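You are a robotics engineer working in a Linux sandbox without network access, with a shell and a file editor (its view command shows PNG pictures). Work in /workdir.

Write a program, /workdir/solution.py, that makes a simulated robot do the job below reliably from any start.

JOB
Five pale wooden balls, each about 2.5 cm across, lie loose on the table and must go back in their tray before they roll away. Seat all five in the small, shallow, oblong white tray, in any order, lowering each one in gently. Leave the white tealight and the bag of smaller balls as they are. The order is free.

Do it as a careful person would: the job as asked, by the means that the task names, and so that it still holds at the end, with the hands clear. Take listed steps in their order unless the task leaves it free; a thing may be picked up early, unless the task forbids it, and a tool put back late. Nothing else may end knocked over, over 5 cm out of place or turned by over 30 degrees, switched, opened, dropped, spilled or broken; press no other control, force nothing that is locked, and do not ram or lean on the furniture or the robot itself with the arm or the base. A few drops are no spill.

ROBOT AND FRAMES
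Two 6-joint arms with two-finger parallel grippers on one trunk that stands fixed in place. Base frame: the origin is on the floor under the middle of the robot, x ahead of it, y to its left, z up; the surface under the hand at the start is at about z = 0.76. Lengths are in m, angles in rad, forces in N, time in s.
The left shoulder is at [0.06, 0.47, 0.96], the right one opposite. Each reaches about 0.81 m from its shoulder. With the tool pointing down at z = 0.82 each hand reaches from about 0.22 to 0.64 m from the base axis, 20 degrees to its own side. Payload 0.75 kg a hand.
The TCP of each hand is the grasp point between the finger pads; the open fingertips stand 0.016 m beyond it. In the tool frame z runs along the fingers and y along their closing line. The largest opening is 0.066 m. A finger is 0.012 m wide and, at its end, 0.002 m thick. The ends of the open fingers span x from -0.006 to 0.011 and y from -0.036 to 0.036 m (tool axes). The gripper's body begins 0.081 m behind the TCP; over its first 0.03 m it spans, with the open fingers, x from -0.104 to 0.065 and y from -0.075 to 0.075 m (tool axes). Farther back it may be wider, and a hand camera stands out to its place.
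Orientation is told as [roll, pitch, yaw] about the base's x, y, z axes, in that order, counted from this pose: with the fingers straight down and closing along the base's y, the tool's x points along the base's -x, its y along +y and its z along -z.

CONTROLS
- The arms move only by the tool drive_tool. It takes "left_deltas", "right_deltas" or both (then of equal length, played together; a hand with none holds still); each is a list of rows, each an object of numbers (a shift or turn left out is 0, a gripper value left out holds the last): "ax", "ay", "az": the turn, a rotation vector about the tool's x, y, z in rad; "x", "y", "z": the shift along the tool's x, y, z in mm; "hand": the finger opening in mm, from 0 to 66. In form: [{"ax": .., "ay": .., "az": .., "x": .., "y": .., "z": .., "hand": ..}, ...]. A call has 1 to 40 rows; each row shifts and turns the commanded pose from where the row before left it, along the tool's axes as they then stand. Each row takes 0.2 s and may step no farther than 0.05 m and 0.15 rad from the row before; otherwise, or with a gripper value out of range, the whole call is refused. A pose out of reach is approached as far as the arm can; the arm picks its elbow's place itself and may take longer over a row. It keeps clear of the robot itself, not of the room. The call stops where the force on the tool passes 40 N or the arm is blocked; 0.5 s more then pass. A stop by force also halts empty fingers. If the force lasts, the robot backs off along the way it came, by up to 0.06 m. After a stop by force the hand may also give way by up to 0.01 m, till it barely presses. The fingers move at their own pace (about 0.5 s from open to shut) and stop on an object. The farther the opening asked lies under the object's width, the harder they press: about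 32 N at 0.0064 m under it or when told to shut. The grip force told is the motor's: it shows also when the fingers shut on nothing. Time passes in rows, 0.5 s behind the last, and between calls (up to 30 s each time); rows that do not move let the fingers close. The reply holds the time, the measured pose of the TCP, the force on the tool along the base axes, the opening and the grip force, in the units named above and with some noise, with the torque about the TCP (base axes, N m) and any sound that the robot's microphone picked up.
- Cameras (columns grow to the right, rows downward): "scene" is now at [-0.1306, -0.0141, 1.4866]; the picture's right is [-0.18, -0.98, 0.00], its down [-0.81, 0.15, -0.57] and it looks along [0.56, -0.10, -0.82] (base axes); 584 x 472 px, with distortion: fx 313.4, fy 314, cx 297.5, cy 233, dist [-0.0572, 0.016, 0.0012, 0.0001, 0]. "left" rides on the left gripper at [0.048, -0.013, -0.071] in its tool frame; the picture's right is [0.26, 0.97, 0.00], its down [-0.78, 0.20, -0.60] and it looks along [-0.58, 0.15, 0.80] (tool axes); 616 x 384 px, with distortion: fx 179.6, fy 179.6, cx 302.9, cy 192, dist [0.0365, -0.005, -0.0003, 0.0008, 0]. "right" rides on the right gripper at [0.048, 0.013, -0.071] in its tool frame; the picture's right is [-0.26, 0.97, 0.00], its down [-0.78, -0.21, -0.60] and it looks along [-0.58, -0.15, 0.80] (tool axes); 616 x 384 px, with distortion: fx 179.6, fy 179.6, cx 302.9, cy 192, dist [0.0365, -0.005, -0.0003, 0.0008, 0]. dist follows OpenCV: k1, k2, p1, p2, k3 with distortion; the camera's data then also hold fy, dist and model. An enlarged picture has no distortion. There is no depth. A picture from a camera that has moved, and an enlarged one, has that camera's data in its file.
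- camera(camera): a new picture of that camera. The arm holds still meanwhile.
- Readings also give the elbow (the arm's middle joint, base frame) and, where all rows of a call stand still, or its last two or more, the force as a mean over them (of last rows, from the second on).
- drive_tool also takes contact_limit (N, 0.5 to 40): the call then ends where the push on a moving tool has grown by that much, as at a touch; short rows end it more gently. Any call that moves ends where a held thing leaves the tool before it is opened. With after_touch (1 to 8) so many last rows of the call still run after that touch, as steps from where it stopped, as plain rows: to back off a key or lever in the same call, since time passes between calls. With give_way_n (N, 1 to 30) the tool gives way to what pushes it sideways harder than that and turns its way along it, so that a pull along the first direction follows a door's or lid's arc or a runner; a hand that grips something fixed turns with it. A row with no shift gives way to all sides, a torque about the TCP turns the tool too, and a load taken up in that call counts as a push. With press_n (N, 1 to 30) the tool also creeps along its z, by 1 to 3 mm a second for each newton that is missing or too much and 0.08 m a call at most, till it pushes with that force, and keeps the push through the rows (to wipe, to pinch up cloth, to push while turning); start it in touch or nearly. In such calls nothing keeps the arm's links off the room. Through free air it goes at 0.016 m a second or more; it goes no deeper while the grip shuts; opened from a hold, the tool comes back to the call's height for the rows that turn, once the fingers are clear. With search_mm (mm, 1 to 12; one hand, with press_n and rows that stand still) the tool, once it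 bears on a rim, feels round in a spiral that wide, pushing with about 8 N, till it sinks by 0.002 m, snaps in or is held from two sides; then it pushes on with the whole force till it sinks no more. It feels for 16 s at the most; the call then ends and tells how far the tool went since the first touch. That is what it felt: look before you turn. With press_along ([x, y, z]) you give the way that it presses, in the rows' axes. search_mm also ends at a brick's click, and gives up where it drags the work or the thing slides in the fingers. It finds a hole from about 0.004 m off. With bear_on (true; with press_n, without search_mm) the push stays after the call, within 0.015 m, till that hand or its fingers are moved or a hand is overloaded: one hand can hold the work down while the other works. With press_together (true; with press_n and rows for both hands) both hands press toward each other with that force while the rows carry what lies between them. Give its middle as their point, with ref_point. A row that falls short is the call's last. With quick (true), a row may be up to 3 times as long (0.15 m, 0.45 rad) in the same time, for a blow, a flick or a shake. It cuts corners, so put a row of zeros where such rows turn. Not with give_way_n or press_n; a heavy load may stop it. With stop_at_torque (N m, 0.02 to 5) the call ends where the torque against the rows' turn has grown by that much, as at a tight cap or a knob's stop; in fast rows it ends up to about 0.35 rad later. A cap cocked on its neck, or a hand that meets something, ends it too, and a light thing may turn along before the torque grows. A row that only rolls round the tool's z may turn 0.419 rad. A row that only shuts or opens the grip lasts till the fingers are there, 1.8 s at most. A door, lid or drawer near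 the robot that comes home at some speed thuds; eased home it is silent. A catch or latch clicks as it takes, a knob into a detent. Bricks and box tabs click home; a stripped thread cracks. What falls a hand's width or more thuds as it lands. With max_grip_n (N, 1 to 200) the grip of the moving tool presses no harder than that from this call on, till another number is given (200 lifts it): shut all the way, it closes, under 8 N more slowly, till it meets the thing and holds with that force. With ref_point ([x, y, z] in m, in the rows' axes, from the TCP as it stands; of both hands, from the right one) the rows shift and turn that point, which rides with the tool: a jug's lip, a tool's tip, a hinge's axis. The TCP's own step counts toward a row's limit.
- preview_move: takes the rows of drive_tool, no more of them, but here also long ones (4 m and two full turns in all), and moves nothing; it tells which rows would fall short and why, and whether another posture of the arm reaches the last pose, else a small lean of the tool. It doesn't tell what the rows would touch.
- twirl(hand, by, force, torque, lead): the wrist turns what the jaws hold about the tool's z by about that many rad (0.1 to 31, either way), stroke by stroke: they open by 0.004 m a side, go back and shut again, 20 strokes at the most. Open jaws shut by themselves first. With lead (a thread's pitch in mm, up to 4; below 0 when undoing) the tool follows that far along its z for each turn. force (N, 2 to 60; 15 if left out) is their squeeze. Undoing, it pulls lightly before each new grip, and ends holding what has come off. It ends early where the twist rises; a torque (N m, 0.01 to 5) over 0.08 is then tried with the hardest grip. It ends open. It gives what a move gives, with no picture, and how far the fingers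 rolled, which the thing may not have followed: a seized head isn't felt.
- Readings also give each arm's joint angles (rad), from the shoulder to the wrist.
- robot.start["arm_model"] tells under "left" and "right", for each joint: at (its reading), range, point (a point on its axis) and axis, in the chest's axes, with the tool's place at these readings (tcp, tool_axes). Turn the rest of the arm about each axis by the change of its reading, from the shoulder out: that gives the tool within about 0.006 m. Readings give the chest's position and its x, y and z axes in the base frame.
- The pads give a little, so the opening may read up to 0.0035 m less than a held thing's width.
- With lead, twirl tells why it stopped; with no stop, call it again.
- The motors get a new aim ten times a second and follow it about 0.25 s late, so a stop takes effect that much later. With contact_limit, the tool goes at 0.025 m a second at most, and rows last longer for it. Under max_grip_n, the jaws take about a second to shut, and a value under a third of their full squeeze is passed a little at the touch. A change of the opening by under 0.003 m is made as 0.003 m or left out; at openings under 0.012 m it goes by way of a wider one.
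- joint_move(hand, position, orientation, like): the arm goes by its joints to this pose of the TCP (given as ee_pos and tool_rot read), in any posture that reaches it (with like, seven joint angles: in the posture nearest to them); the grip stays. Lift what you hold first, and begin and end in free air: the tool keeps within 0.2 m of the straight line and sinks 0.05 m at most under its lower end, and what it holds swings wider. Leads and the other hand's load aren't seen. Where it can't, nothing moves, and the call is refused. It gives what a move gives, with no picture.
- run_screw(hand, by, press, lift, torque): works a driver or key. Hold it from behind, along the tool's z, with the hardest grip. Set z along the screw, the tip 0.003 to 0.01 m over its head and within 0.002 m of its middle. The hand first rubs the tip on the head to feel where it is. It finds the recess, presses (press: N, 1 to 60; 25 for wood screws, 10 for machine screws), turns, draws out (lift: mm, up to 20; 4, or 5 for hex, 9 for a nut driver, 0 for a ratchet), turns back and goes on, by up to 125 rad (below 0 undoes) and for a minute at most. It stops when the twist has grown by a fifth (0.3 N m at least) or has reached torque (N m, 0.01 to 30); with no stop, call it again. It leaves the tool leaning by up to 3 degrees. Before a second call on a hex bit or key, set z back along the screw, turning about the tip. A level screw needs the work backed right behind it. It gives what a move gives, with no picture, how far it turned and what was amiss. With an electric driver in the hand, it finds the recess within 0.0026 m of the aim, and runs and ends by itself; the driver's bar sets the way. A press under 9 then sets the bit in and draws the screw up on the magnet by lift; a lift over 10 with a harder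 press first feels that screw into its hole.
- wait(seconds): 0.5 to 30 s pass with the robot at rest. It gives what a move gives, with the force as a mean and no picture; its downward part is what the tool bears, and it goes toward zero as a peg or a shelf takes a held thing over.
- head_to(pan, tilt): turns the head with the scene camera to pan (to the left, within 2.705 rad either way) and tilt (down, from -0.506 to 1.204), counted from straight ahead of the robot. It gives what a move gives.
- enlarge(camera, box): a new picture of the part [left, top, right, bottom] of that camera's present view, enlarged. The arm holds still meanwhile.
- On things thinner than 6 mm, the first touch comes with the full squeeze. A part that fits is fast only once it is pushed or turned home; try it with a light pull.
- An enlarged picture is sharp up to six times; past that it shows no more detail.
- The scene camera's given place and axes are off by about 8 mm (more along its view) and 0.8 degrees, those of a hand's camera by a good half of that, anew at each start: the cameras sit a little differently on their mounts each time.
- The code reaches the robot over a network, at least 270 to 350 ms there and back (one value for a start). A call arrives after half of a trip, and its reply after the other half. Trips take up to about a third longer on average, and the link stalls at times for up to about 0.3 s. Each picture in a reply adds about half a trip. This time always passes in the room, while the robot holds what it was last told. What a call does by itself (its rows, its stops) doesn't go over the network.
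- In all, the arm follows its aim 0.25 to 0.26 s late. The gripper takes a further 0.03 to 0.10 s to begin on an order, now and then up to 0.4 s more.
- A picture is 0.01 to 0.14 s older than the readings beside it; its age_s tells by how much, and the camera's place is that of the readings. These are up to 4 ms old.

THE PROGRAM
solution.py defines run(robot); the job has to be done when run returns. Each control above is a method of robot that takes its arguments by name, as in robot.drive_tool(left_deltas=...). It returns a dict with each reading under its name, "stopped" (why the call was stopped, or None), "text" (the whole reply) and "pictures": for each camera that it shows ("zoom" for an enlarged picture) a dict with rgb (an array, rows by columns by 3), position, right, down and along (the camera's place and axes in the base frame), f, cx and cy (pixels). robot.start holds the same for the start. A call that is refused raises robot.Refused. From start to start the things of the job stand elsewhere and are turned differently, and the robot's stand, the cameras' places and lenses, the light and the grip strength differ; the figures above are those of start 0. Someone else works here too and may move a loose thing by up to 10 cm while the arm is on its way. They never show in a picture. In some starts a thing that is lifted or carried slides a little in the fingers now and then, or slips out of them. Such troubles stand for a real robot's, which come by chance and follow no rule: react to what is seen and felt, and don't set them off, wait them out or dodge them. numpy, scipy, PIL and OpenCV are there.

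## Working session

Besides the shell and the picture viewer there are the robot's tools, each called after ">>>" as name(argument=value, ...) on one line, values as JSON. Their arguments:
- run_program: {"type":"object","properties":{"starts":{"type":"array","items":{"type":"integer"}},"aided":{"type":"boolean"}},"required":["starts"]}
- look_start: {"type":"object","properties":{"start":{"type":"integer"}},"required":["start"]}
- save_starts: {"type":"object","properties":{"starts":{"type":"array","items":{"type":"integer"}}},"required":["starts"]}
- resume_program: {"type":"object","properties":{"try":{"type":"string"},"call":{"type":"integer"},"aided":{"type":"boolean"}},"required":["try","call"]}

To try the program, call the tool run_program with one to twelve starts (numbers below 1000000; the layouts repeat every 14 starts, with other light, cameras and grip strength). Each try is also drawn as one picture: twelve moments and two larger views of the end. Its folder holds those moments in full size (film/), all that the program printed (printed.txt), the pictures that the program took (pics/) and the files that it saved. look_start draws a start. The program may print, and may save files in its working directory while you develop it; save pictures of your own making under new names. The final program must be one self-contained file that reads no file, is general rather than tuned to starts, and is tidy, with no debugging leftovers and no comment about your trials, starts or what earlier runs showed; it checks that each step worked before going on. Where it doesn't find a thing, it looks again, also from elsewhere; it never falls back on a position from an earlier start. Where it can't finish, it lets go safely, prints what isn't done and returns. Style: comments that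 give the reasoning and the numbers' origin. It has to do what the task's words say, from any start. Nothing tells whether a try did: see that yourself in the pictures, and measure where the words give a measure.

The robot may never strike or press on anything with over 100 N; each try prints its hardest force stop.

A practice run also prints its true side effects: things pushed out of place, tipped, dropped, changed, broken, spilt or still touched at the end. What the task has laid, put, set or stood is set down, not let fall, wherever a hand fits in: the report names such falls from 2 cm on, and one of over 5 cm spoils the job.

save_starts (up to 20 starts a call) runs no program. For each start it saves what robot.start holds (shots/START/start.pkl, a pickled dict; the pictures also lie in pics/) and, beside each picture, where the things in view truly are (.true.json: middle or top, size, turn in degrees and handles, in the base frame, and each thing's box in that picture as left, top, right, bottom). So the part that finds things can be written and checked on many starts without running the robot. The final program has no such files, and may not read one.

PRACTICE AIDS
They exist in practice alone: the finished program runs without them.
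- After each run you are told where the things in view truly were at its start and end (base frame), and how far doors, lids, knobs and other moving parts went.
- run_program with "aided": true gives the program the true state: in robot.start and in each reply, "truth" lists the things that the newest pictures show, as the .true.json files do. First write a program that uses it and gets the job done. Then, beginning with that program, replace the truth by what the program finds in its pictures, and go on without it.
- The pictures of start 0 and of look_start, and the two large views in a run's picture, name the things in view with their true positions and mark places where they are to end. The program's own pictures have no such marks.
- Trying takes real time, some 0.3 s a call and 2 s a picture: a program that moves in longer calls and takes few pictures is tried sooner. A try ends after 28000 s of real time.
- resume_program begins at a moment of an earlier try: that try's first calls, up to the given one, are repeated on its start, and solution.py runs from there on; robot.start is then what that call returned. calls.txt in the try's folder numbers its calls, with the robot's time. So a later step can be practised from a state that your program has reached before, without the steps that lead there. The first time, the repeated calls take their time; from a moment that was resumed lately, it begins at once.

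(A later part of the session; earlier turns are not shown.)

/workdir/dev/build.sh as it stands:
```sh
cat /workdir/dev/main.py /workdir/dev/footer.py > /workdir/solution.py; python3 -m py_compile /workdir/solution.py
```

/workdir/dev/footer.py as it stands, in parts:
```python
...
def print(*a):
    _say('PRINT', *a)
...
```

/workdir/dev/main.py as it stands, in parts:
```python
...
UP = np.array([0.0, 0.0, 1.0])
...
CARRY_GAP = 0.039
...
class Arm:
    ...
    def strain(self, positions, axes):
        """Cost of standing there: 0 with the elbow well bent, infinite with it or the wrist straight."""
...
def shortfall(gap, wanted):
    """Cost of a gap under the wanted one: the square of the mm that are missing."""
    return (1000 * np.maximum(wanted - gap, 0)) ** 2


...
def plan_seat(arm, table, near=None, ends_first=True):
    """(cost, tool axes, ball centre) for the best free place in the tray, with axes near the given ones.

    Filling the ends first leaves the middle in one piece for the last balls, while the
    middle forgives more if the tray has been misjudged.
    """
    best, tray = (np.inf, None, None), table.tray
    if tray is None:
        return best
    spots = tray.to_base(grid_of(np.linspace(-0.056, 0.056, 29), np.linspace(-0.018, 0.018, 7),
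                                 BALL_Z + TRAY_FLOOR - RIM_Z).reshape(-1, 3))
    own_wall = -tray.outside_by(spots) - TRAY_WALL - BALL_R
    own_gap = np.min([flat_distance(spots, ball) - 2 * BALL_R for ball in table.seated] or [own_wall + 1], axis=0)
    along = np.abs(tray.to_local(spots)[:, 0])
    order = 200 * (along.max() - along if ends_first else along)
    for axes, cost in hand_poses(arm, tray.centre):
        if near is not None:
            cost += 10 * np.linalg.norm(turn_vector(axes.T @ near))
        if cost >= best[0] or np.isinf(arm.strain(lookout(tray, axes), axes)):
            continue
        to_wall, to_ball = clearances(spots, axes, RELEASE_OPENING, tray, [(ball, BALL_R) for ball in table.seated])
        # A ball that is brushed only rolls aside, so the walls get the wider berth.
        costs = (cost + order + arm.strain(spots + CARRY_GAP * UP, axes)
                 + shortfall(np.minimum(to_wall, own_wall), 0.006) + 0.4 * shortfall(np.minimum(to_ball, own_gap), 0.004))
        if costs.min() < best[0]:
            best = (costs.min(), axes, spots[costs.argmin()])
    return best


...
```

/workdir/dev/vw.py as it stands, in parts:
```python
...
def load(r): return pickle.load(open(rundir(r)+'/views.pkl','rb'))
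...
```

```bash
cd /workdir; python3 - <<'E'
s=open('dev/main.py').read()
a='''        costs = (cost + order + arm.strain(spots + CARRY_GAP * UP, axes)
                 + shortfall(np.minimum(to_wall, own_wall), 0.006) + 0.4 * shortfall(np.minimum(to_ball, own_gap), 0.004))
'''
b='''        costs = (cost + order + arm.strain(spots + CARRY_GAP * UP, axes)
                 + shortfall(np.minimum(to_wall, own_wall), 0.006)
                 + 0.4 * shortfall(np.minimum(to_ball, own_gap), 0.004))
'''
assert s.count(a)==1
open('dev/main.py','w').write(s.replace(a,b))
E
cp dev/main.py dev/main_v5.py; cp dev/main.py solution.py; python3 -c "import solution"; rm -rf runs/015_start{1001,2002,3003,4004,5005,6006}/pics runs/016_*/pics; df -h . | tail -1
```

```text
/dev/vda        252G  4.1G   78G   6% /
```

>>> run_program(starts=[8000,8001,8002,8003,8004,8005,8006])

```text
start 8000: the program ran to its end; ended at 334 s after 194 calls; force stops 0; side effects: none; picture: runs/017_start8000/film.png
truly, at the start (base frame, m): large wooden ball middle [0.325, -0.089, 0.772], turned 170.0 degrees; ball tray middle [0.433, -0.069, 0.772], turned -170.0 degrees; large wooden ball middle [0.338, 0.124, 0.772], turned -70.0 degrees; large wooden ball middle [0.452, -0.384, 0.772], turned 32.0 degrees; large wooden ball middle [0.364, -0.449, 0.772], turned 29.0 degrees; large wooden ball middle [0.298, 0.041, 0.772], turned -111.0 degrees; flared bowl middle [0.64, -0.01, 0.807], turned -90.0 degrees; ribbed bowl middle [0.638, 0.202, 0.804], turned -90.0 degrees; tealight middle [0.285, -0.242, 0.768], turned -90.0 degrees; round wooden plaque middle [0.55, -0.55, 0.766], turned -70.0 degrees; black can trigger middle [0.721, 0.113, 0.96], turned to -0.0 degrees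 (shut 0.0, open 17.0); turntable plate middle [0.628, -0.342, 0.782], turned to 0.0 degrees (shut 0.0, open 360.0); bag of wooden balls middle [0.646, 0.222, 0.776], its own corners [[0.58, 0.18, 0.774], [0.643, 0.145, 0.77], [0.707, 0.253, 0.802], [0.643, 0.289, 0.805]], 86% lying open; black spray paint can middle [0.726, 0.082, 0.874], turned -81.0 degrees; sanding block middle [0.545, -0.685, 0.775], turned -15.0 degrees; outlet switch middle [0.672, -0.611, 0.798], turned to 14.0 degrees (shut -14.0, open 14.0)
truly, at the end (base frame, m): large wooden ball middle [0.463, -0.076, 0.776], turned -140.0 degrees; ball tray middle [0.438, -0.069, 0.772], turned -171.0 degrees; large wooden ball middle [0.4, -0.095, 0.776], turned -24.0 degrees; large wooden ball middle [0.481, -0.053, 0.776], turned 67.0 degrees; large wooden ball middle [0.413, -0.068, 0.776], turned 71.0 degrees; large wooden ball middle [0.386, -0.073, 0.776], turned -159.0 degrees; tealight middle [0.285, -0.242, 0.768], turned -90.0 degrees; round wooden plaque middle [0.55, -0.55, 0.766], turned -70.0 degrees; sanding block middle [0.545, -0.685, 0.775], turned -15.0 degrees; turntable plate middle [0.628, -0.342, 0.782], turned to 0.0 degrees (shut 0.0, open 360.0); outlet switch middle [0.672, -0.611, 0.798], turned to 14.0 degrees (shut -14.0, open 14.0)
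truly, parts that move: black can trigger turns from 0 (shut) to 17 (open) degrees: -0 at the start, -0 to -0 on the way, -0 at the end; turntable plate turns from 0 (shut) to 360 (open) degrees: 0 at the start, 0 to 0 on the way, 0 at the end; outlet switch turns from -14 (shut) to 14 (open) degrees: 14 at the start, 14 to 14 on the way, 14 at the end; glue gun trigger turns from 0 (shut) to 18 (open) degrees: -0 at the start, -0 to -0 on the way, -0 at the end
All five balls lie in the tray.

start 8001: the program ran to its end; ended at 536 s after 304 calls; force stops 0; side effects: none; picture: runs/017_start8001/film.png
truly, at the start (base frame, m): large wooden ball middle [0.471, -0.053, 0.772], turned 105.0 degrees; ball tray middle [0.409, -0.139, 0.772], turned 14.0 degrees; large wooden ball middle [0.452, 0.164, 0.772], turned -38.0 degrees; large wooden ball middle [0.492, -0.307, 0.772], turned 54.0 degrees; large wooden ball middle [0.352, -0.405, 0.772], turned -42.0 degrees; large wooden ball middle [0.327, 0.037, 0.772], turned 47.0 degrees; tealight middle [0.349, -0.24, 0.768], turned -90.0 degrees; ribbed bowl middle [0.638, 0.102, 0.804], turned -90.0 degrees; black can trigger middle [0.721, 0.013, 0.96], turned to -0.0 degrees (shut 0.0, open 17.0); bag of wooden balls middle [0.646, 0.122, 0.776], its own corners [[0.58, 0.08, 0.774], [0.643, 0.045, 0.77], [0.707, 0.153, 0.802], [0.643, 0.189, 0.805]], 86% lying open; turntable plate middle [0.628, -0.442, 0.782], turned to 0.0 degrees (shut 0.0, open 360.0); flared bowl middle [0.64, -0.11, 0.807], turned -90.0 degrees; black spray paint can middle [0.726, -0.018, 0.874], turned -81.0 degrees
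truly, at the end (base frame, m): large wooden ball middle [0.442, -0.137, 0.776], turned 115.0 degrees; ball tray middle [0.413, -0.137, 0.772], turned 15.0 degrees; large wooden ball middle [0.174, -0.085, 0.058], turned -72.0 degrees; large wooden ball middle [0.362, -0.151, 0.776], turned 61.0 degrees; large wooden ball middle [0.39, -0.146, 0.776], turned -11.0 degrees; large wooden ball middle [0.464, -0.123, 0.776], turned 14.0 degrees; tealight middle [0.349, -0.24, 0.768], turned -90.0 degrees; round wooden plaque middle [0.55, -0.65, 0.766], turned -70.0 degrees; turntable plate middle [0.628, -0.442, 0.782], turned to 0.0 degrees (shut 0.0, open 360.0); sanding block middle [0.545, -0.785, 0.775], turned -15.0 degrees
truly, parts that move: black can trigger turns from 0 (shut) to 17 (open) degrees: -0 at the start, -0 to -0 on the way, -0 at the end; turntable plate turns from 0 (shut) to 360 (open) degrees: 0 at the start, 0 to 0 on the way, 0 at the end; wire stand turns from 0 (shut) to 60 (open) degrees: -0 at the start, -0 to -0 on the way, -0 at the end; glue gun trigger turns from 0 (shut) to 18 (open) degrees: -0 at the start, -0 to -0 on the way, -0 at the end; loaded glue stick slides from 0 (shut) to 100 (open) mm: 30 at the start, 30 to 30 on the way, 30 at the end; outlet switch turns from -14 (shut) to 14 (open) degrees: 14 at the start, 14 to 14 on the way, 14 at the end
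Trying again: the ball slipped out of the fingers.
Trying again: the ball slipped out of the fingers.
Not done: of the five balls, 4 are seen in the tray and 0 outside it.

start 8002: the program ran to its end; ended at 325 s after 199 calls; force stops 0; side effects: none; picture: runs/017_start8002/film.png
truly, at the start (base frame, m): large wooden ball middle [0.459, 0.175, 0.772], turned 68.0 degrees; ball tray middle [0.413, 0.053, 0.772], turned 60.0 degrees; large wooden ball middle [0.429, 0.345, 0.772], turned 59.0 degrees; large wooden ball middle [0.445, -0.123, 0.772], turned -54.0 degrees; large wooden ball middle [0.295, -0.1, 0.772], turned -34.0 degrees; large wooden ball middle [0.27, 0.092, 0.772], turned -130.0 degrees; tealight middle [0.285, -0.031, 0.768], turned -90.0 degrees; flared bowl middle [0.64, -0.01, 0.807], turned -90.0 degrees; ribbed bowl middle [0.638, 0.202, 0.804], turned -90.0 degrees; black can trigger middle [0.721, 0.113, 0.96], turned to -0.0 degrees (shut 0.0, open 17.0); bag of wooden balls middle [0.646, 0.222, 0.776], its own corners [[0.58, 0.18, 0.774], [0.643, 0.145, 0.77], [0.707, 0.253, 0.802], [0.643, 0.289, 0.805]], 86% lying open
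truly, at the end (base frame, m): large wooden ball middle [0.415, 0.095, 0.776], turned 68.0 degrees; ball tray middle [0.41, 0.053, 0.772], turned 60.0 degrees; large wooden ball middle [0.445, 0.096, 0.776], turned -33.0 degrees; large wooden ball middle [0.388, 0.005, 0.776], turned -42.0 degrees; large wooden ball middle [0.429, 0.069, 0.776], turned -49.0 degrees; large wooden ball middle [0.377, 0.03, 0.776], turned -107.0 degrees; round wooden plaque middle [0.55, -0.55, 0.766], turned -70.0 degrees; sanding block middle [0.545, -0.685, 0.775], turned -15.0 degrees; turntable plate middle [0.628, -0.342, 0.782], turned to 0.0 degrees (shut 0.0, open 360.0); outlet switch middle [0.672, -0.611, 0.798], turned to 14.0 degrees (shut -14.0, open 14.0)
truly, parts that move: black can trigger turns from 0 (shut) to 17 (open) degrees: -0 at the start, -0 to -0 on the way, -0 at the end; turntable plate turns from 0 (shut) to 360 (open) degrees: 0 at the start, 0 to 0 on the way, 0 at the end; outlet switch turns from -14 (shut) to 14 (open) degrees: 14 at the start, 14 to 14 on the way, 14 at the end; wire stand turns from 0 (shut) to 60 (open) degrees: -0 at the start, -0 to -0 on the way, -0 at the end; glue gun trigger turns from 0 (shut) to 18 (open) degrees: -0 at the start, -0 to -0 on the way, -0 at the end
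All five balls lie in the tray.

start 8003: the program ran to its end; ended at 322 s after 201 calls; force stops 0; side effects: none; picture: runs/017_start8003/film.png
truly, at the start (base frame, m): large wooden ball middle [0.445, 0.066, 0.772], turned -30.0 degrees; ball tray middle [0.422, -0.05, 0.772], turned -90.0 degrees; large wooden ball middle [0.305, 0.221, 0.772], turned 158.0 degrees; large wooden ball middle [0.427, -0.163, 0.772], turned -174.0 degrees; large wooden ball middle [0.408, -0.218, 0.772], turned 113.0 degrees; large wooden ball middle [0.328, -0.014, 0.772], turned 52.0 degrees; tealight middle [0.322, -0.14, 0.768], turned -90.0 degrees; flared bowl middle [0.64, -0.01, 0.807], turned -90.0 degrees; turntable plate middle [0.628, -0.342, 0.782], turned to 0.0 degrees (shut 0.0, open 360.0)
truly, at the end (base frame, m): large wooden ball middle [0.422, -0.028, 0.776], turned -40.0 degrees; ball tray middle [0.419, -0.052, 0.772], turned -89.0 degrees; large wooden ball middle [0.424, 0.004, 0.776], turned 121.0 degrees; large wooden ball middle [0.399, -0.006, 0.776], turned 151.0 degrees; large wooden ball middle [0.426, -0.072, 0.776], turned 127.0 degrees; large wooden ball middle [0.422, -0.103, 0.776], turned 72.0 degrees; round wooden plaque middle [0.55, -0.55, 0.766], turned -70.0 degrees; sanding block middle [0.545, -0.685, 0.775], turned -15.0 degrees; tealight middle [0.322, -0.14, 0.768], turned -90.0 degrees; turntable plate middle [0.628, -0.342, 0.782], turned to 0.0 degrees (shut 0.0, open 360.0); outlet switch middle [0.672, -0.611, 0.798], turned to 14.0 degrees (shut -14.0, open 14.0)
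truly, parts that move: turntable plate turns from 0 (shut) to 360 (open) degrees: 0 at the start, 0 to 0 on the way, 0 at the end; outlet switch turns from -14 (shut) to 14 (open) degrees: 14 at the start, 14 to 14 on the way, 14 at the end; black can trigger turns from 0 (shut) to 17 (open) degrees: -0 at the start, -0 to -0 on the way, -0 at the end; wire stand turns from 0 (shut) to 60 (open) degrees: -0 at the start, -0 to -0 on the way, -0 at the end; glue gun trigger turns from 0 (shut) to 18 (open) degrees: -0 at the start, -0 to -0 on the way, -0 at the end
All five balls lie in the tray.

start 8004: the program ran to its end; ended at 451 s after 280 calls; force stops 0; side effects: none; picture: runs/017_start8004/film.png
truly, at the start (base frame, m): large wooden ball middle [0.362, 0.252, 0.772], turned 140.0 degrees; ball tray middle [0.399, 0.138, 0.772], turned -53.0 degrees; large wooden ball middle [0.423, 0.297, 0.772], turned -159.0 degrees; large wooden ball middle [0.488, -0.114, 0.772], turned -177.0 degrees; large wooden ball middle [0.366, -0.173, 0.772], turned 112.0 degrees; large wooden ball middle [0.295, -0.013, 0.772], turned 144.0 degrees; tealight middle [0.285, -0.098, 0.768], turned -90.0 degrees; flared bowl middle [0.64, -0.11, 0.807], turned -90.0 degrees; black can trigger middle [0.721, 0.013, 0.96], turned to -0.0 degrees (shut 0.0, open 17.0); ribbed bowl middle [0.638, 0.102, 0.804], turned -90.0 degrees; black spray paint can middle [0.726, -0.018, 0.874], turned -81.0 degrees; bag of wooden balls middle [0.646, 0.122, 0.776], its own corners [[0.58, 0.08, 0.774], [0.643, 0.045, 0.77], [0.707, 0.153, 0.802], [0.643, 0.189, 0.805]], 86% lying open
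truly, at the end (base frame, m): large wooden ball middle [0.44, 0.086, 0.776], turned 111.0 degrees; ball tray middle [0.401, 0.13, 0.772], turned -52.0 degrees; large wooden ball middle [0.375, 0.171, 0.776], turned -177.0 degrees; large wooden ball middle [0.389, 0.147, 0.776], turned -148.0 degrees; large wooden ball middle [0.389, 0.118, 0.776], turned 48.0 degrees; large wooden ball middle [0.435, 0.122, 0.776], turned 155.0 degrees; round wooden plaque middle [0.55, -0.65, 0.766], turned -70.0 degrees; turntable plate middle [0.628, -0.442, 0.782], turned to 0.0 degrees (shut 0.0, open 360.0); sanding block middle [0.545, -0.785, 0.775], turned -15.0 degrees
truly, parts that move: black can trigger turns from 0 (shut) to 17 (open) degrees: -0 at the start, -0 to -0 on the way, -0 at the end; turntable plate turns from 0 (shut) to 360 (open) degrees: 0 at the start, 0 to 0 on the way, 0 at the end; wire stand turns from 0 (shut) to 60 (open) degrees: -0 at the start, -0 to -0 on the way, -0 at the end; glue gun trigger turns from 0 (shut) to 18 (open) degrees: -0 at the start, -0 to -0 on the way, -0 at the end
All five balls lie in the tray.

start 8005: the program ran to its end; ended at 318 s after 199 calls; force stops 0; side effects: none; picture: runs/017_start8005/film.png
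truly, at the start (base frame, m): large wooden ball middle [0.435, 0.075, 0.772], turned 28.0 degrees; ball tray middle [0.4, -0.06, 0.772], turned 8.0 degrees; large wooden ball middle [0.434, 0.166, 0.772], turned 165.0 degrees; large wooden ball middle [0.463, -0.211, 0.772], turned -150.0 degrees; large wooden ball middle [0.323, -0.319, 0.772], turned 156.0 degrees; large wooden ball middle [0.278, 0.01, 0.772], turned 60.0 degrees; tealight middle [0.365, -0.14, 0.768], turned -90.0 degrees; turntable plate middle [0.628, -0.342, 0.782], turned to 0.0 degrees (shut 0.0, open 360.0); flared bowl middle [0.64, -0.01, 0.807], turned -90.0 degrees; black can trigger middle [0.721, 0.113, 0.96], turned to -0.0 degrees (shut 0.0, open 17.0); ribbed bowl middle [0.638, 0.202, 0.804], turned -90.0 degrees; bag of wooden balls middle [0.646, 0.222, 0.776], its own corners [[0.58, 0.18, 0.774], [0.643, 0.145, 0.77], [0.707, 0.253, 0.802], [0.643, 0.289, 0.805]], 86% lying open; black spray paint can middle [0.726, 0.082, 0.874], turned -81.0 degrees
truly, at the end (base frame, m): large wooden ball middle [0.419, -0.039, 0.776], turned 4.0 degrees; ball tray middle [0.402, -0.06, 0.772], turned 9.0 degrees; large wooden ball middle [0.411, -0.066, 0.776], turned 162.0 degrees; large wooden ball middle [0.462, -0.06, 0.776], turned -142.0 degrees; large wooden ball middle [0.379, -0.06, 0.776], turned 177.0 degrees; large wooden ball middle [0.35, -0.069, 0.776], turned 15.0 degrees; round wooden plaque middle [0.55, -0.55, 0.766], turned -70.0 degrees; sanding block middle [0.545, -0.685, 0.775], turned -15.0 degrees; turntable plate middle [0.628, -0.342, 0.782], turned to 0.0 degrees (shut 0.0, open 360.0); tealight middle [0.365, -0.14, 0.768], turned -90.0 degrees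; outlet switch middle [0.672, -0.611, 0.798], turned to 14.0 degrees (shut -14.0, open 14.0)
truly, parts that move: turntable plate turns from 0 (shut) to 360 (open) degrees: 0 at the start, 0 to 0 on the way, 0 at the end; black can trigger turns from 0 (shut) to 17 (open) degrees: -0 at the start, -0 to -0 on the way, -0 at the end; outlet switch turns from -14 (shut) to 14 (open) degrees: 14 at the start, 14 to 14 on the way, 14 at the end; wire stand turns from 0 (shut) to 60 (open) degrees: -0 at the start, -0 to -0 on the way, -0 at the end; glue gun trigger turns from 0 (shut) to 18 (open) degrees: -0 at the start, -0 to -0 on the way, -0 at the end; loaded glue stick slides from 0 (shut) to 100 (open) mm: 30 at the start, 30 to 30 on the way, 30 at the end
All five balls lie in the tray.

start 8006: the program ran to its end; ended at 341 s after 200 calls; force stops 0; side effects: none; picture: runs/017_start8006/film.png
truly, at the start (base frame, m): large wooden ball middle [0.372, 0.192, 0.772], turned -123.0 degrees; ball tray middle [0.437, 0.065, 0.772], turned -67.0 degrees; large wooden ball middle [0.278, 0.083, 0.772], turned 123.0 degrees; large wooden ball middle [0.39, -0.3, 0.772], turned 144.0 degrees; large wooden ball middle [0.343, -0.198, 0.772], turned -15.0 degrees; large wooden ball middle [0.29, -0.01, 0.772], turned -176.0 degrees; tealight middle [0.285, -0.125, 0.768], turned -90.0 degrees; ribbed bowl middle [0.638, 0.102, 0.804], turned -90.0 degrees
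truly, at the end (base frame, m): large wooden ball middle [0.42, 0.109, 0.776], turned -131.0 degrees; ball tray middle [0.434, 0.059, 0.772], turned -66.0 degrees; large wooden ball middle [0.402, 0.085, 0.776], turned -164.0 degrees; large wooden ball middle [0.425, 0.04, 0.776], turned 157.0 degrees; large wooden ball middle [0.448, 0.057, 0.776], turned -1.0 degrees; large wooden ball middle [0.456, 0.011, 0.776], turned -171.0 degrees; round wooden plaque middle [0.55, -0.65, 0.766], turned -70.0 degrees; turntable plate middle [0.628, -0.442, 0.782], turned to 0.0 degrees (shut 0.0, open 360.0); tealight middle [0.285, -0.125, 0.768], turned -90.0 degrees; sanding block middle [0.545, -0.785, 0.775], turned -15.0 degrees
truly, parts that move: turntable plate turns from 0 (shut) to 360 (open) degrees: 0 at the start, 0 to 0 on the way, 0 at the end; black can trigger turns from 0 (shut) to 17 (open) degrees: -0 at the start, -0 to -0 on the way, -0 at the end
All five balls lie in the tray.
```

View /workdir/runs/017_start8001/film.png

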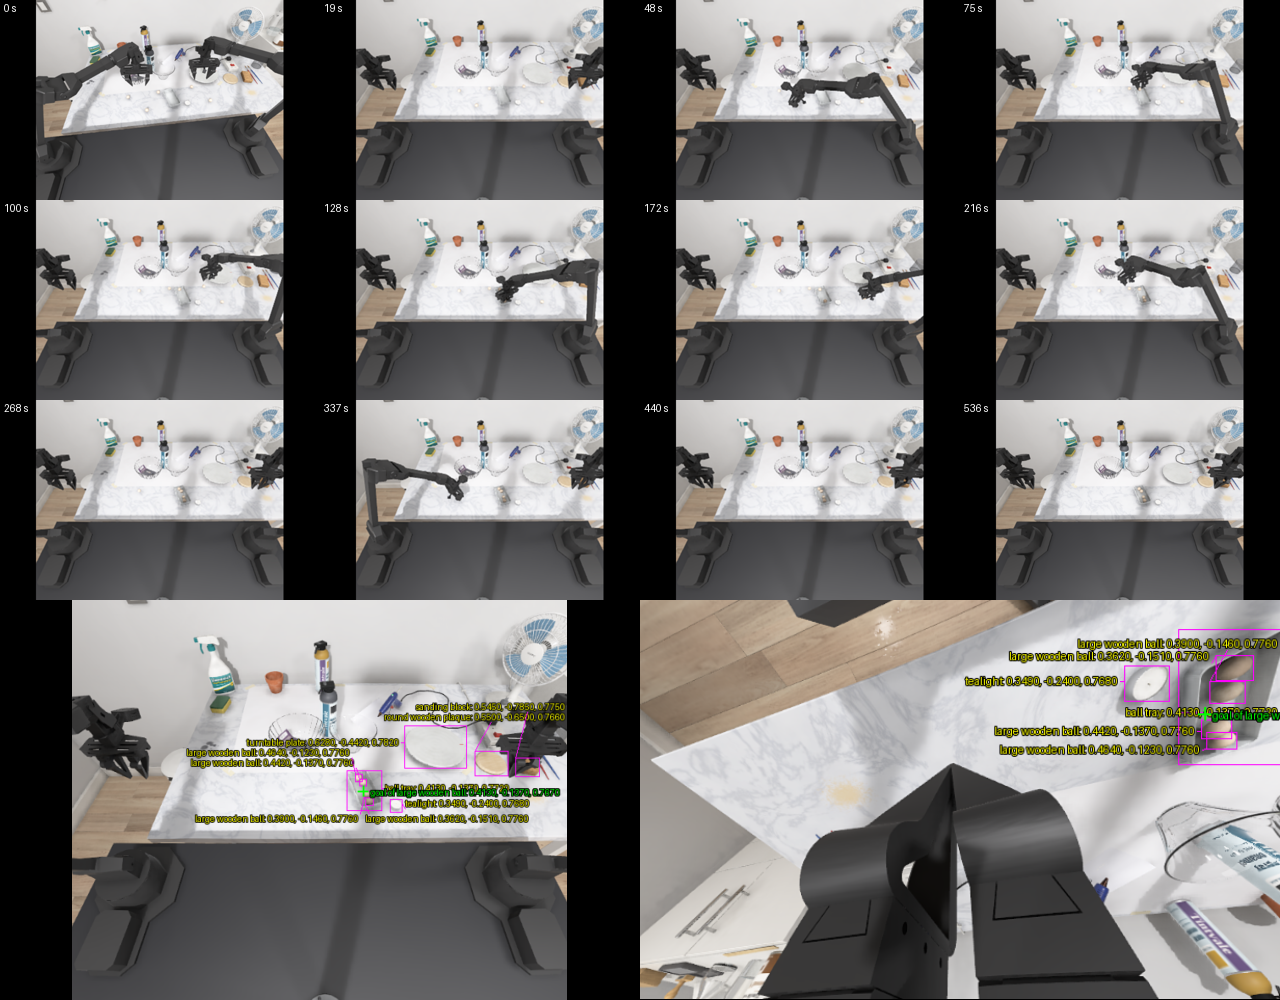

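```bash
cd /workdir; cat > dev/seq.py <<'E'
import json,glob,sys,numpy as np
np.set_printoptions(precision=4,suppress=True,linewidth=200)
fs=sorted(glob.glob(f'/workdir/runs/{sys.argv[1]}/pics/*_zoom.json'))
for f in fs:
    j=json.load(open(f)); p=np.array(j['position'])
    if p[2]>1.3: print(f[-13:-10],end=' '); continue
    print('|',f[-13:-10],p,np.array(j['along']),j['f'])
E
python3 dev/seq.py 017_start8001; python3 - <<'E'
L=[l.split() for l in open('/workdir/runs/017_start8001/calls.txt')]
print(' '.join(f"{l[0]}{l[3][0]}@{l[1]}" for l in L[110:]))
E
```

```text
006 007 008 010 011 | 015 [ 0.2421 -0.3194  0.949 ] [ 0.5788 -0.1651 -0.7985] 444.4
| 019 [ 0.2457 -0.2868  0.9534] [ 0.5777 -0.1543 -0.8016] 444.4
| 023 [0.2649 0.0039 0.9259] [ 0.4756  0.5381 -0.6958] 506.0
| 025 [ 0.2896 -0.0049  0.9092] [ 0.4703  0.5498 -0.6903] 993.1
| 027 [ 0.2903 -0.0065  0.8739] [ 0.4709  0.5491 -0.6904] 982.9
| 030 [ 0.2926 -0.0087  0.8667] [ 0.4509  0.5594 -0.6956] 933.1
| 032 [ 0.2917 -0.0102  0.8493] [ 0.4532  0.5619 -0.6919] 829.4
| 035 [ 0.2931 -0.0069  0.8432] [ 0.4509  0.5667 -0.6896] 772.0
| 038 [ 0.2914 -0.0068  0.8692] [ 0.4525  0.5585 -0.6951] 941.1
| 041 [ 0.2908 -0.0107  0.8529] [ 0.4515  0.5656 -0.6901] 854.9
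| 043 [ 0.2922 -0.008   0.8415] [ 0.4536  0.5604 -0.693 ] 771.3
| 048 [ 0.3217 -0.1727  0.8863] [ 0.6114  0.2121 -0.7624] 307.1
| 051 [ 0.4127 -0.14    0.8877] [ 0.6123  0.1986 -0.7653] 307.1
| 052 [ 0.4128 -0.14    0.8878] [ 0.6125  0.1987 -0.7651] 1000.1
066 067 068 070 071 | 075 [ 0.4277 -0.2847  0.9236] [ 0.7002  0.1115 -0.7051] 497.1
| 078 [ 0.4363 -0.3185  0.9111] [ 0.6994  0.1195 -0.7047] 992.5
| 080 [ 0.4391 -0.3167  0.8785] [ 0.7017  0.1185 -0.7026] 1000.1
| 082 [ 0.4329 -0.3145  0.8672] [ 0.7185  0.1014 -0.688 ] 933.1
| 085 [ 0.4342 -0.3158  0.8526] [ 0.722   0.0891 -0.6862] 835.9
| 087 [ 0.4345 -0.3159  0.8398] [ 0.7225  0.0907 -0.6854] 754.3
| 092 [ 0.3226 -0.1737  0.8833] [ 0.6428  0.1729 -0.7463] 302.5
| 095 [ 0.3068 -0.1675  0.8834] [ 0.6375  0.183  -0.7484] 302.5
| 096 [ 0.3067 -0.1675  0.8834] [ 0.6375  0.183  -0.7484] 989.9
110 111 113 114 115 | 119 [ 0.2897 -0.3733  0.9252] [ 0.7193 -0.0155 -0.6945] 506.1
| 121 [ 0.2956 -0.4044  0.9127] [ 0.729  -0.0015 -0.6845] 993.9
| 123 [ 0.2938 -0.4033  0.8753] [ 0.7289 -0.0093 -0.6845] 991.8
| 126 [ 0.2951 -0.406   0.866 ] [ 0.7271 -0.0126 -0.6864] 925.2
| 128 [ 0.2939 -0.4057  0.8524] [ 0.7267 -0.0085 -0.687 ] 835.9
| 130 [ 0.2928 -0.4057  0.8419] [ 0.731  -0.016  -0.6822] 778.5
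| 135 [ 0.3292 -0.1978  0.8832] [ 0.5868  0.3059 -0.7497] 309.3
| 137 [ 0.3384 -0.1761  0.8867] [ 0.5878  0.3164 -0.7446] 309.3
| 138 [ 0.3385 -0.176   0.8867] [ 0.5879  0.3166 -0.7444] 1009.4
152 153 155 156 157 | 161 [ 0.4022 -0.0634  0.9172] [ 0.6123  0.3668 -0.7003] 480.6
| 163 [ 0.4208 -0.0833  0.9074] [ 0.6188  0.3813 -0.6868] 984.2
| 165 [ 0.4206 -0.0845  0.8755] [ 0.6196  0.3877 -0.6824] 1000.1
| 167 [ 0.4212 -0.0843  0.8687] [ 0.6141  0.3931 -0.6844] 941.1
| 169 [ 0.4228 -0.0851  0.8522] [ 0.6148  0.3937 -0.6834] 838.4
| 172 [ 0.422  -0.0862  0.8402] [ 0.6061  0.3899 -0.6932] 762.1
| 176 [ 0.3504 -0.2098  0.8848] [ 0.4918  0.4642 -0.7366] 304.7
| 178 [ 0.4004 -0.1744  0.8839] [ 0.4907  0.4635 -0.7378] 304.7
| 179 [ 0.4006 -0.1743  0.8839] [ 0.4908  0.4636 -0.7376] 1000.1
192 193 194 195 196 | 200 [0.2453 0.3239 0.9509] [ 0.5762  0.1609 -0.8014] 441.7
| 203 [0.2438 0.2836 0.9488] [ 0.5839  0.1521 -0.7974] 441.7
| 206 [0.3756 0.1665 0.9233] [ 0.6472 -0.3071 -0.6978] 504.9
| 208 [0.398  0.1863 0.9124] [ 0.6457 -0.3244 -0.6912] 993.9
| 211 [0.3999 0.1851 0.8737] [ 0.6521 -0.3202 -0.6872] 966.8
| 214 [0.3978 0.1838 0.8691] [ 0.6705 -0.2787 -0.6876] 933.7
| 216 [0.3974 0.1837 0.8514] [ 0.6617 -0.2788 -0.696 ] 818.0
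| 218 [0.3988 0.1843 0.84  ] [ 0.6634 -0.2796 -0.6941] 742.6
226 227 228 229 230 | 234 [0.3624 0.2171 0.9239] [ 0.646  -0.3162 -0.6948] 485.0
| 236 [0.3289 0.194  0.9118] [ 0.6475 -0.3331 -0.6854] 993.9
| 238 [0.3304 0.1917 0.8746] [ 0.6438 -0.3303 -0.6902] 974.8
| 241 [0.334  0.1965 0.8664] [ 0.6182 -0.3601 -0.6987] 910.9
| 243 [0.3332 0.1942 0.8539] [ 0.6149 -0.3739 -0.6944] 829.9
| 246 [0.3351 0.1961 0.8419] [ 0.6138 -0.3771 -0.6936] 742.6
| 250 [0.3334 0.0421 0.8787] [ 0.517  -0.4999 -0.6948] 974.8
262 263 264 265 266 | 270 [ 0.363  -0.0599  0.9207] [ 0.5295  0.4833 -0.6971] 481.9
| 272 [ 0.3341 -0.0417  0.9091] [ 0.5289  0.5042 -0.6827] 984.2
| 274 [ 0.3334 -0.0394  0.8726] [ 0.5297  0.504  -0.6822] 974.1
| 277 [ 0.3393 -0.0448  0.8676] [ 0.4838  0.5389 -0.6895] 941.1
| 279 [ 0.3361 -0.0406  0.8523] [ 0.4801  0.5471 -0.6857] 842.3
| 281 [ 0.3404 -0.0451  0.8407] [ 0.4786  0.5451 -0.6883] 762.7
288 289 290 291 292 293 294 296 297 298 299 300 301 302 303 304 305 306 | 309 [0.2669 0.4799 0.988 ] [ 0.5992  0.2263 -0.7679] 363.1
| 312 [0.3954 0.4829 0.9798] [ 0.6762  0.2028 -0.7082] 362.0
| 315 [0.2511 0.3343 0.9776] [ 0.6671 -0.2363 -0.7065] 358.7
| 318 [0.3992 0.3234 0.977 ] [ 0.7012 -0.1068 -0.7049] 356.5
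| 322 [0.27   0.1633 0.9757] [ 0.5438 -0.4635 -0.6996] 356.5
| 325 [0.4122 0.1469 0.9775] [ 0.628  -0.3309 -0.7044] 356.5
| 329 [ 0.2746 -0.1696  0.9798] [ 0.5033  0.5076 -0.6994] 364.4
| 332 [ 0.4123 -0.1553  0.9793] [ 0.5996  0.3842 -0.7021] 362.1
| 335 [ 0.2535 -0.343   0.9811] [ 0.6512  0.2906 -0.701 ] 364.3
| 338 [ 0.3997 -0.3242  0.9824] [ 0.6881  0.1752 -0.7042] 364.1
| 342 [ 0.2644 -0.4865  0.989 ] [ 0.6242 -0.1706 -0.7624] 365.3
| 345 [ 0.3936 -0.4804  0.9803] [ 0.6895 -0.1402 -0.7106] 364.1
| 348 [ 0.3443 -0.1971  0.9918] [ 0.5815  0.41   -0.7026] 553.8
111d@179.8 112e@180.1 113e@180.7 114d@182.3 115d@184.1 116d@186.0 117d@187.8 118d@189.2 119d@190.3 120d@192.0 121d@193.4 122d@195.3 123d@196.7 124d@200.6 125e@200.9 126e@203.2 127e@205.5 128e@207.6 129e@209.8 130d@211.7 131d@216.1 132e@216.4 133d@218.5 134e@218.8 135d@221.0 136e@221.6 137d@223.2 138e@223.6 139d@225.4 140e@225.7 141d@227.7 142e@228.1 143d@230.1 144d@232.3 145d@236.1 146e@236.5 147d@239.2 148e@239.5 149e@240.1 150d@241.8 151d@243.8 152d@245.3 153d@247.0 154d@248.0 155d@250.1 156d@251.6 157d@253.4 158d@255.1 159d@258.7 160e@259.0 161e@261.2 162e@263.3 163e@265.5 164e@268.1 165d@271.0 166d@272.1 167e@272.4 168d@274.0 169d@275.2 170e@275.7 171d@277.0 172d@279.6 173e@279.9 174d@282.1 175e@282.5 176d@284.7 177e@285.1 178d@286.6 179d@288.2 180e@288.5 181d@290.1 182e@290.5 183d@292.5 184e@292.8 185d@294.8 186d@296.9 187d@299.9 188d@301.0 189d@302.8 190d@306.7 191e@307.0 192e@309.7 193e@312.5 194e@315.1 195e@317.6 196d@319.8 197d@323.2 198e@323.6 199d@326.1 200e@326.4 201d@328.7 202e@329.0 203d@330.4 204d@332.0 205e@332.4 206d@334.0 207e@334.3 208d@336.5 209e@336.9 210d@338.9 211d@341.1 212d@345.4 213e@345.7 214d@347.3 215d@349.0 216d@350.8 217d@352.6 218d@353.7 219d@354.9 220d@356.4 221d@358.0 222d@359.7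 223d@364.3 224e@364.6 225e@366.7 226e@368.7 227e@370.8 228e@372.9 229d@374.9 230d@379.4 231e@379.7 232d@381.9 233e@382.3 234d@384.5 235e@384.8 236d@386.2 237d@387.9 238e@388.2 239d@390.1 240e@390.4 241d@392.6 242e@392.9 243d@395.1 244d@398.0 245d@399.1 246d@400.9 247d@405.2 248e@405.5 249e@407.9 250e@409.9 251e@411.9 252e@413.9 253e@415.0 254e@417.1 255e@419.1 256e@421.2 257e@423.1 258e@425.0 259e@427.1 260e@429.2 261e@431.3 262e@433.4 263e@435.6 264e@437.9 265e@439.9 266d@442.2 267e@442.6 268d@444.4 269d@447.8 270e@448.1 271d@450.3 272d@454.2 273e@454.6 274d@457.1 275d@461.4 276e@461.7 277d@464.6 278d@469.7 279e@470.0 280d@474.1 281d@479.4 282e@479.8 283d@484.0 284d@489.1 285e@489.5 286d@493.5 287d@498.6 288e@499.0 289d@503.2 290d@507.2 291e@507.5 292d@510.3 293d@514.1 294e@514.5 295d@517.3 296d@519.9 297e@520.2 298d@522.0 299d@525.4 300e@525.7 301d@528.1 302d@532.5 303e@532.9 304d@536.3
```

```bash
cd /workdir; cat > dev/peek.py <<'E'
import numpy as np
def balls(r):
    return [np.round(t['centre'],3).tolist() for t in r.get('truth',[]) if t['name']=='large wooden ball' and not (abs(t['centre'][2]-0.776)<0.0015 and abs(t['centre'][1]+0.137)<0.03)]
def run(robot):
    print(robot.start['text'][:1500]); print(balls(robot.start))
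    for i in range(12):
        r=robot.camera(camera='scene' if i%2 else 'right')
        print(r['clock'],balls(r),r['right_gripper_width'],r['right_ee_pos'])
E
cp dev/peek.py solution.py
```

```text
(no output)
```

>>> resume_program(try="017_start8001", call=244, aided=true)

```text
start 8001: the program crashed; ended at 399 s after 1 calls; force stops 0; side effects: none; picture: runs/018_start8001/film.png
truly, at the start (base frame, m): large wooden ball middle [0.471, -0.053, 0.772], turned 105.0 degrees; ball tray middle [0.409, -0.139, 0.772], turned 14.0 degrees; large wooden ball middle [0.452, 0.164, 0.772], turned -38.0 degrees; large wooden ball middle [0.492, -0.307, 0.772], turned 54.0 degrees; large wooden ball middle [0.352, -0.405, 0.772], turned -42.0 degrees; large wooden ball middle [0.327, 0.037, 0.772], turned 47.0 degrees; tealight middle [0.349, -0.24, 0.768], turned -90.0 degrees; ribbed bowl middle [0.638, 0.102, 0.804], turned -90.0 degrees; black can trigger middle [0.721, 0.013, 0.96], turned to -0.0 degrees (shut 0.0, open 17.0); bag of wooden balls middle [0.646, 0.122, 0.776], its own corners [[0.58, 0.08, 0.774], [0.643, 0.045, 0.77], [0.707, 0.153, 0.802], [0.643, 0.189, 0.805]], 86% lying open; turntable plate middle [0.628, -0.442, 0.782], turned to 0.0 degrees (shut 0.0, open 360.0); flared bowl middle [0.64, -0.11, 0.807], turned -90.0 degrees; black spray paint can middle [0.726, -0.018, 0.874], turned -81.0 degrees
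truly, at the end (base frame, m): large wooden ball middle [0.442, -0.137, 0.776], turned 115.0 degrees; ball tray middle [0.413, -0.137, 0.772], turned 15.0 degrees; large wooden ball middle [0.231, -0.055, 0.772], turned 57.0 degrees; large wooden ball middle [0.362, -0.151, 0.776], turned 61.0 degrees; large wooden ball middle [0.39, -0.146, 0.776], turned -11.0 degrees; large wooden ball middle [0.464, -0.123, 0.776], turned 14.0 degrees; tealight middle [0.349, -0.24, 0.768], turned -90.0 degrees; ribbed bowl middle [0.638, 0.102, 0.804], turned -90.0 degrees; flared bowl middle [0.64, -0.11, 0.807], turned -90.0 degrees; bag of wooden balls middle [0.646, 0.122, 0.776], its own corners [[0.58, 0.08, 0.774], [0.643, 0.045, 0.77], [0.707, 0.153, 0.802], [0.643, 0.189, 0.805]], 86% lying open; black spray paint can middle [0.726, -0.018, 0.874], turned -81.0 degrees; black can trigger middle [0.721, 0.013, 0.96], turned to -0.0 degrees (shut 0.0, open 17.0)
truly, parts that move: black can trigger turns from 0 (shut) to 17 (open) degrees: -0 at the start, -0 to -0 on the way, -0 at the end; turntable plate turns from 0 (shut) to 360 (open) degrees: 0 at the start, 0 to 0 on the way, 0 at the end; wire stand turns from 0 (shut) to 60 (open) degrees: -0 at the start, -0 to -0 on the way, -0 at the end; glue gun trigger turns from 0 (shut) to 18 (open) degrees: -0 at the start, -0 to -0 on the way, -0 at the end; loaded glue stick slides from 0 (shut) to 100 (open) mm: 30 at the start, 30 to 30 on the way, 30 at the end; outlet switch turns from -14 (shut) to 14 (open) degrees: 14 at the start, 14 to 14 on the way, 14 at the end
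clock: 398.0
left_ee_pos: [0.3016, 0.493, 1.0019]
left_tool_rot: [-0.02, -0.009, -0.005]
left_wrist_force: [-1.7, -1.5, -0.7]
left_ft_torque: [0.03, -0.25, 0.05]
left_gripper_width: 0.0443
left_grip_force: 0.1
left_joint angles: [-0.113, -0.368, 0.0, 2.14, 0.021, 1.365, -0.122]
left_elbow: [0.0081, 0.4643, 1.2611]
right_ee_pos: [0.3805, 0.0014, 0.8176]
right_tool_rot: [0.019, -0.18, 1.033]
right_wrist_force: [6.8, 10.5, 1.3]
right_ft_torque: [-0.4, 0.25, 0.02]
right_gripper_width: 0.0
right_grip_force: 0.0
right_joint angles: [0.962, 0.799, 0.0, 1.155, 0.038, 1.009, -0.091]
right_elbow: [0.207, -0.2591, 1.1261]
right joints allow a turn about the tool's z of: [3.142, -2.967]
chest position: [0.0, -0.0001, 0.9597]
chest axes: [[1.0, 0.0, 0.0], [0.0, 1.0, 0.0], [0.0, 0.0, 1.0]]
head pan, tilt: [-0.002, 0.949]
stopped in row 6 (right hand): the held thing left the tool; the commanded pose is now the measured one
[[0.264, -0.048, 0.772]]
Traceback (most recent call last):
  File "solution.py", line 8, in run
    print(r['clock'],balls(r),r['right_gripper_width'],r['right_ee_pos'])
          ~^^^^^^^^^
KeyError: 'clock'
```

```bash
cd /workdir; cat > dev/peek.py <<'E'
import numpy as np
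from scipy.spatial.transform import Rotation
GRIP=5
H='right'
def balls(r):
    return [np.round(t['centre'],3).tolist() for t in r.get('truth',[]) if t['name']=='large wooden ball' and not (abs(t['centre'][2]-0.776)<0.0015 and abs(t['centre'][1]+0.137)<0.03)]
def show(r): print(r['clock'],r[H+'_ee_pos'],r[H+'_gripper_width'],r[H+'_grip_force'],r['stopped'],balls(r),[l for l in r['text'].split('\n') if 'sound' in l or 'heard' in l])
def run(robot):
    r=robot.drive_tool(**{H+'_deltas':[{'hand':0}]},max_grip_n=GRIP); show(r)
    def mv(v,n):
        R=Rotation.from_euler('xyz',r[H+'_tool_rot']).as_matrix()@np.diag([-1.,1,-1])
        s=np.array(v)@R
        x=robot.drive_tool(**{H+'_deltas':[dict(x=s[0],y=s[1],z=s[2])]*n}); show(x); return x
    r=mv([0,0,8],8)
    for k in range(6):
        if r['stopped']: break
        r=mv([0,12*(-1)**k,0],5)
    for i in range(8):
        x=robot.camera(camera='scene'); print(balls(x))
E
cp dev/peek.py solution.py; python3 - <<'E'
from PIL import Image
ims=[Image.open(f'/workdir/runs/017_start8001/pics/{n}_zoom.png').convert('RGB') for n in ('218','281','246','250')]
W,H=ims[0].size
o=Image.new('RGB',(2*W,2*H))
for i,m in enumerate(ims): o.paste(m,((i%2)*W,(i//2)*H))
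o.save('/workdir/tmp.png')
E
```

```text
(no output)
```

>>> resume_program(try="017_start8001", call=242, aided=true)

```text
start 8001: the program ran to its end; ended at 413 s after 16 calls; force stops 0; side effects: foot ball is still touched; picture: runs/019_start8001/film.png
truly, at the start (base frame, m): large wooden ball middle [0.471, -0.053, 0.772], turned 105.0 degrees; ball tray middle [0.409, -0.139, 0.772], turned 14.0 degrees; large wooden ball middle [0.452, 0.164, 0.772], turned -38.0 degrees; large wooden ball middle [0.492, -0.307, 0.772], turned 54.0 degrees; large wooden ball middle [0.352, -0.405, 0.772], turned -42.0 degrees; large wooden ball middle [0.327, 0.037, 0.772], turned 47.0 degrees; tealight middle [0.349, -0.24, 0.768], turned -90.0 degrees; ribbed bowl middle [0.638, 0.102, 0.804], turned -90.0 degrees; black can trigger middle [0.721, 0.013, 0.96], turned to -0.0 degrees (shut 0.0, open 17.0); bag of wooden balls middle [0.646, 0.122, 0.776], its own corners [[0.58, 0.08, 0.774], [0.643, 0.045, 0.77], [0.707, 0.153, 0.802], [0.643, 0.189, 0.805]], 86% lying open; turntable plate middle [0.628, -0.442, 0.782], turned to 0.0 degrees (shut 0.0, open 360.0); flared bowl middle [0.64, -0.11, 0.807], turned -90.0 degrees; black spray paint can middle [0.726, -0.018, 0.874], turned -81.0 degrees
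truly, at the end (base frame, m): large wooden ball middle [0.442, -0.137, 0.776], turned 115.0 degrees; ball tray middle [0.413, -0.137, 0.772], turned 15.0 degrees; large wooden ball middle [0.375, -0.002, 0.819], turned -70.0 degrees; large wooden ball middle [0.362, -0.151, 0.776], turned 61.0 degrees; large wooden ball middle [0.39, -0.146, 0.776], turned -11.0 degrees; large wooden ball middle [0.464, -0.123, 0.776], turned 14.0 degrees; tealight middle [0.349, -0.24, 0.768], turned -90.0 degrees; ribbed bowl middle [0.638, 0.102, 0.804], turned -90.0 degrees; flared bowl middle [0.64, -0.11, 0.807], turned -90.0 degrees; bag of wooden balls middle [0.646, 0.122, 0.776], its own corners [[0.58, 0.08, 0.774], [0.643, 0.045, 0.77], [0.707, 0.153, 0.802], [0.643, 0.189, 0.805]], 86% lying open; black spray paint can middle [0.726, -0.018, 0.874], turned -81.0 degrees; black can trigger middle [0.721, 0.013, 0.96], turned to -0.0 degrees (shut 0.0, open 17.0)
truly, parts that move: black can trigger turns from 0 (shut) to 17 (open) degrees: -0 at the start, -0 to -0 on the way, -0 at the end; turntable plate turns from 0 (shut) to 360 (open) degrees: 0 at the start, 0 to 0 on the way, 0 at the end; wire stand turns from 0 (shut) to 60 (open) degrees: -0 at the start, -0 to -0 on the way, -0 at the end; glue gun trigger turns from 0 (shut) to 18 (open) degrees: -0 at the start, -0 to -0 on the way, -0 at the end; loaded glue stick slides from 0 (shut) to 100 (open) mm: 30 at the start, 30 to 30 on the way, 30 at the end; outlet switch turns from -14 (shut) to 14 (open) degrees: 14 at the start, 14 to 14 on the way, 14 at the end
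395.7 [0.3805, -0.0005, 0.777] 0.0239 5.3 None [[0.38, -0.001, 0.772]] []
398.1 [0.3747, -0.0063, 0.8102] 0.0232 3.3 None [[0.374, -0.008, 0.808]] []
400.0 [0.3809, 0.0573, 0.8391] 0.0232 3.4 None [[0.38, 0.056, 0.837]] []
401.8 [0.3777, -0.0039, 0.8164] 0.0232 3.1 None [[0.377, -0.005, 0.814]] []
403.7 [0.3814, 0.0571, 0.842] 0.0232 3.0 None [[0.381, 0.055, 0.84]] []
405.6 [0.3795, -0.003, 0.82] 0.0232 3.3 None [[0.379, -0.005, 0.818]] []
407.4 [0.3811, 0.0596, 0.8423] 0.0232 2.9 None [[0.381, 0.058, 0.84]] []
409.3 [0.3761, 0.0001, 0.8207] 0.0232 2.7 None [[0.376, -0.002, 0.818]] []
[[0.375, -0.002, 0.818]]
[[0.375, -0.002, 0.818]]
[[0.375, -0.002, 0.818]]
[[0.375, -0.002, 0.818]]
[[0.375, -0.002, 0.818]]
[[0.375, -0.002, 0.818]]
[[0.375, -0.002, 0.818]]
[[0.375, -0.002, 0.818]]
```

View /workdir/tmp.png

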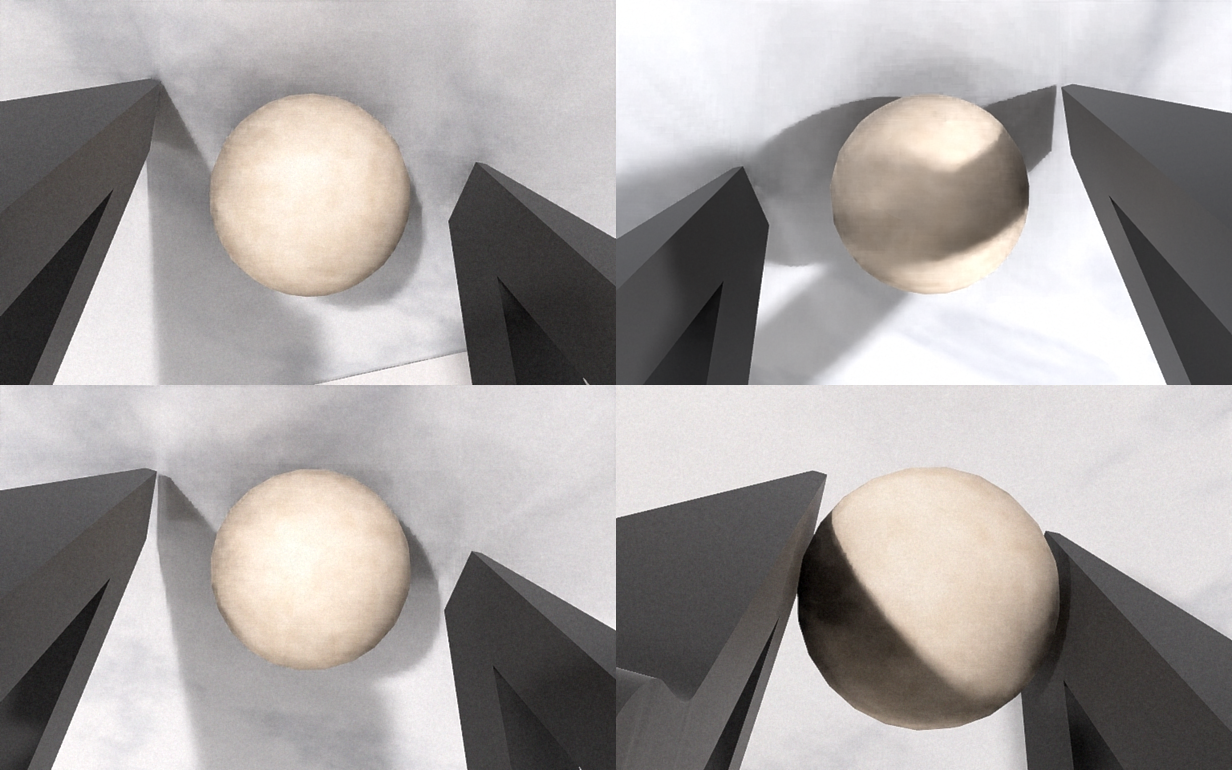

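```bash
cd /workdir; sed 's/^GRIP=5/GRIP=20/' dev/peek.py > solution.py
```

```text
(no output)
```

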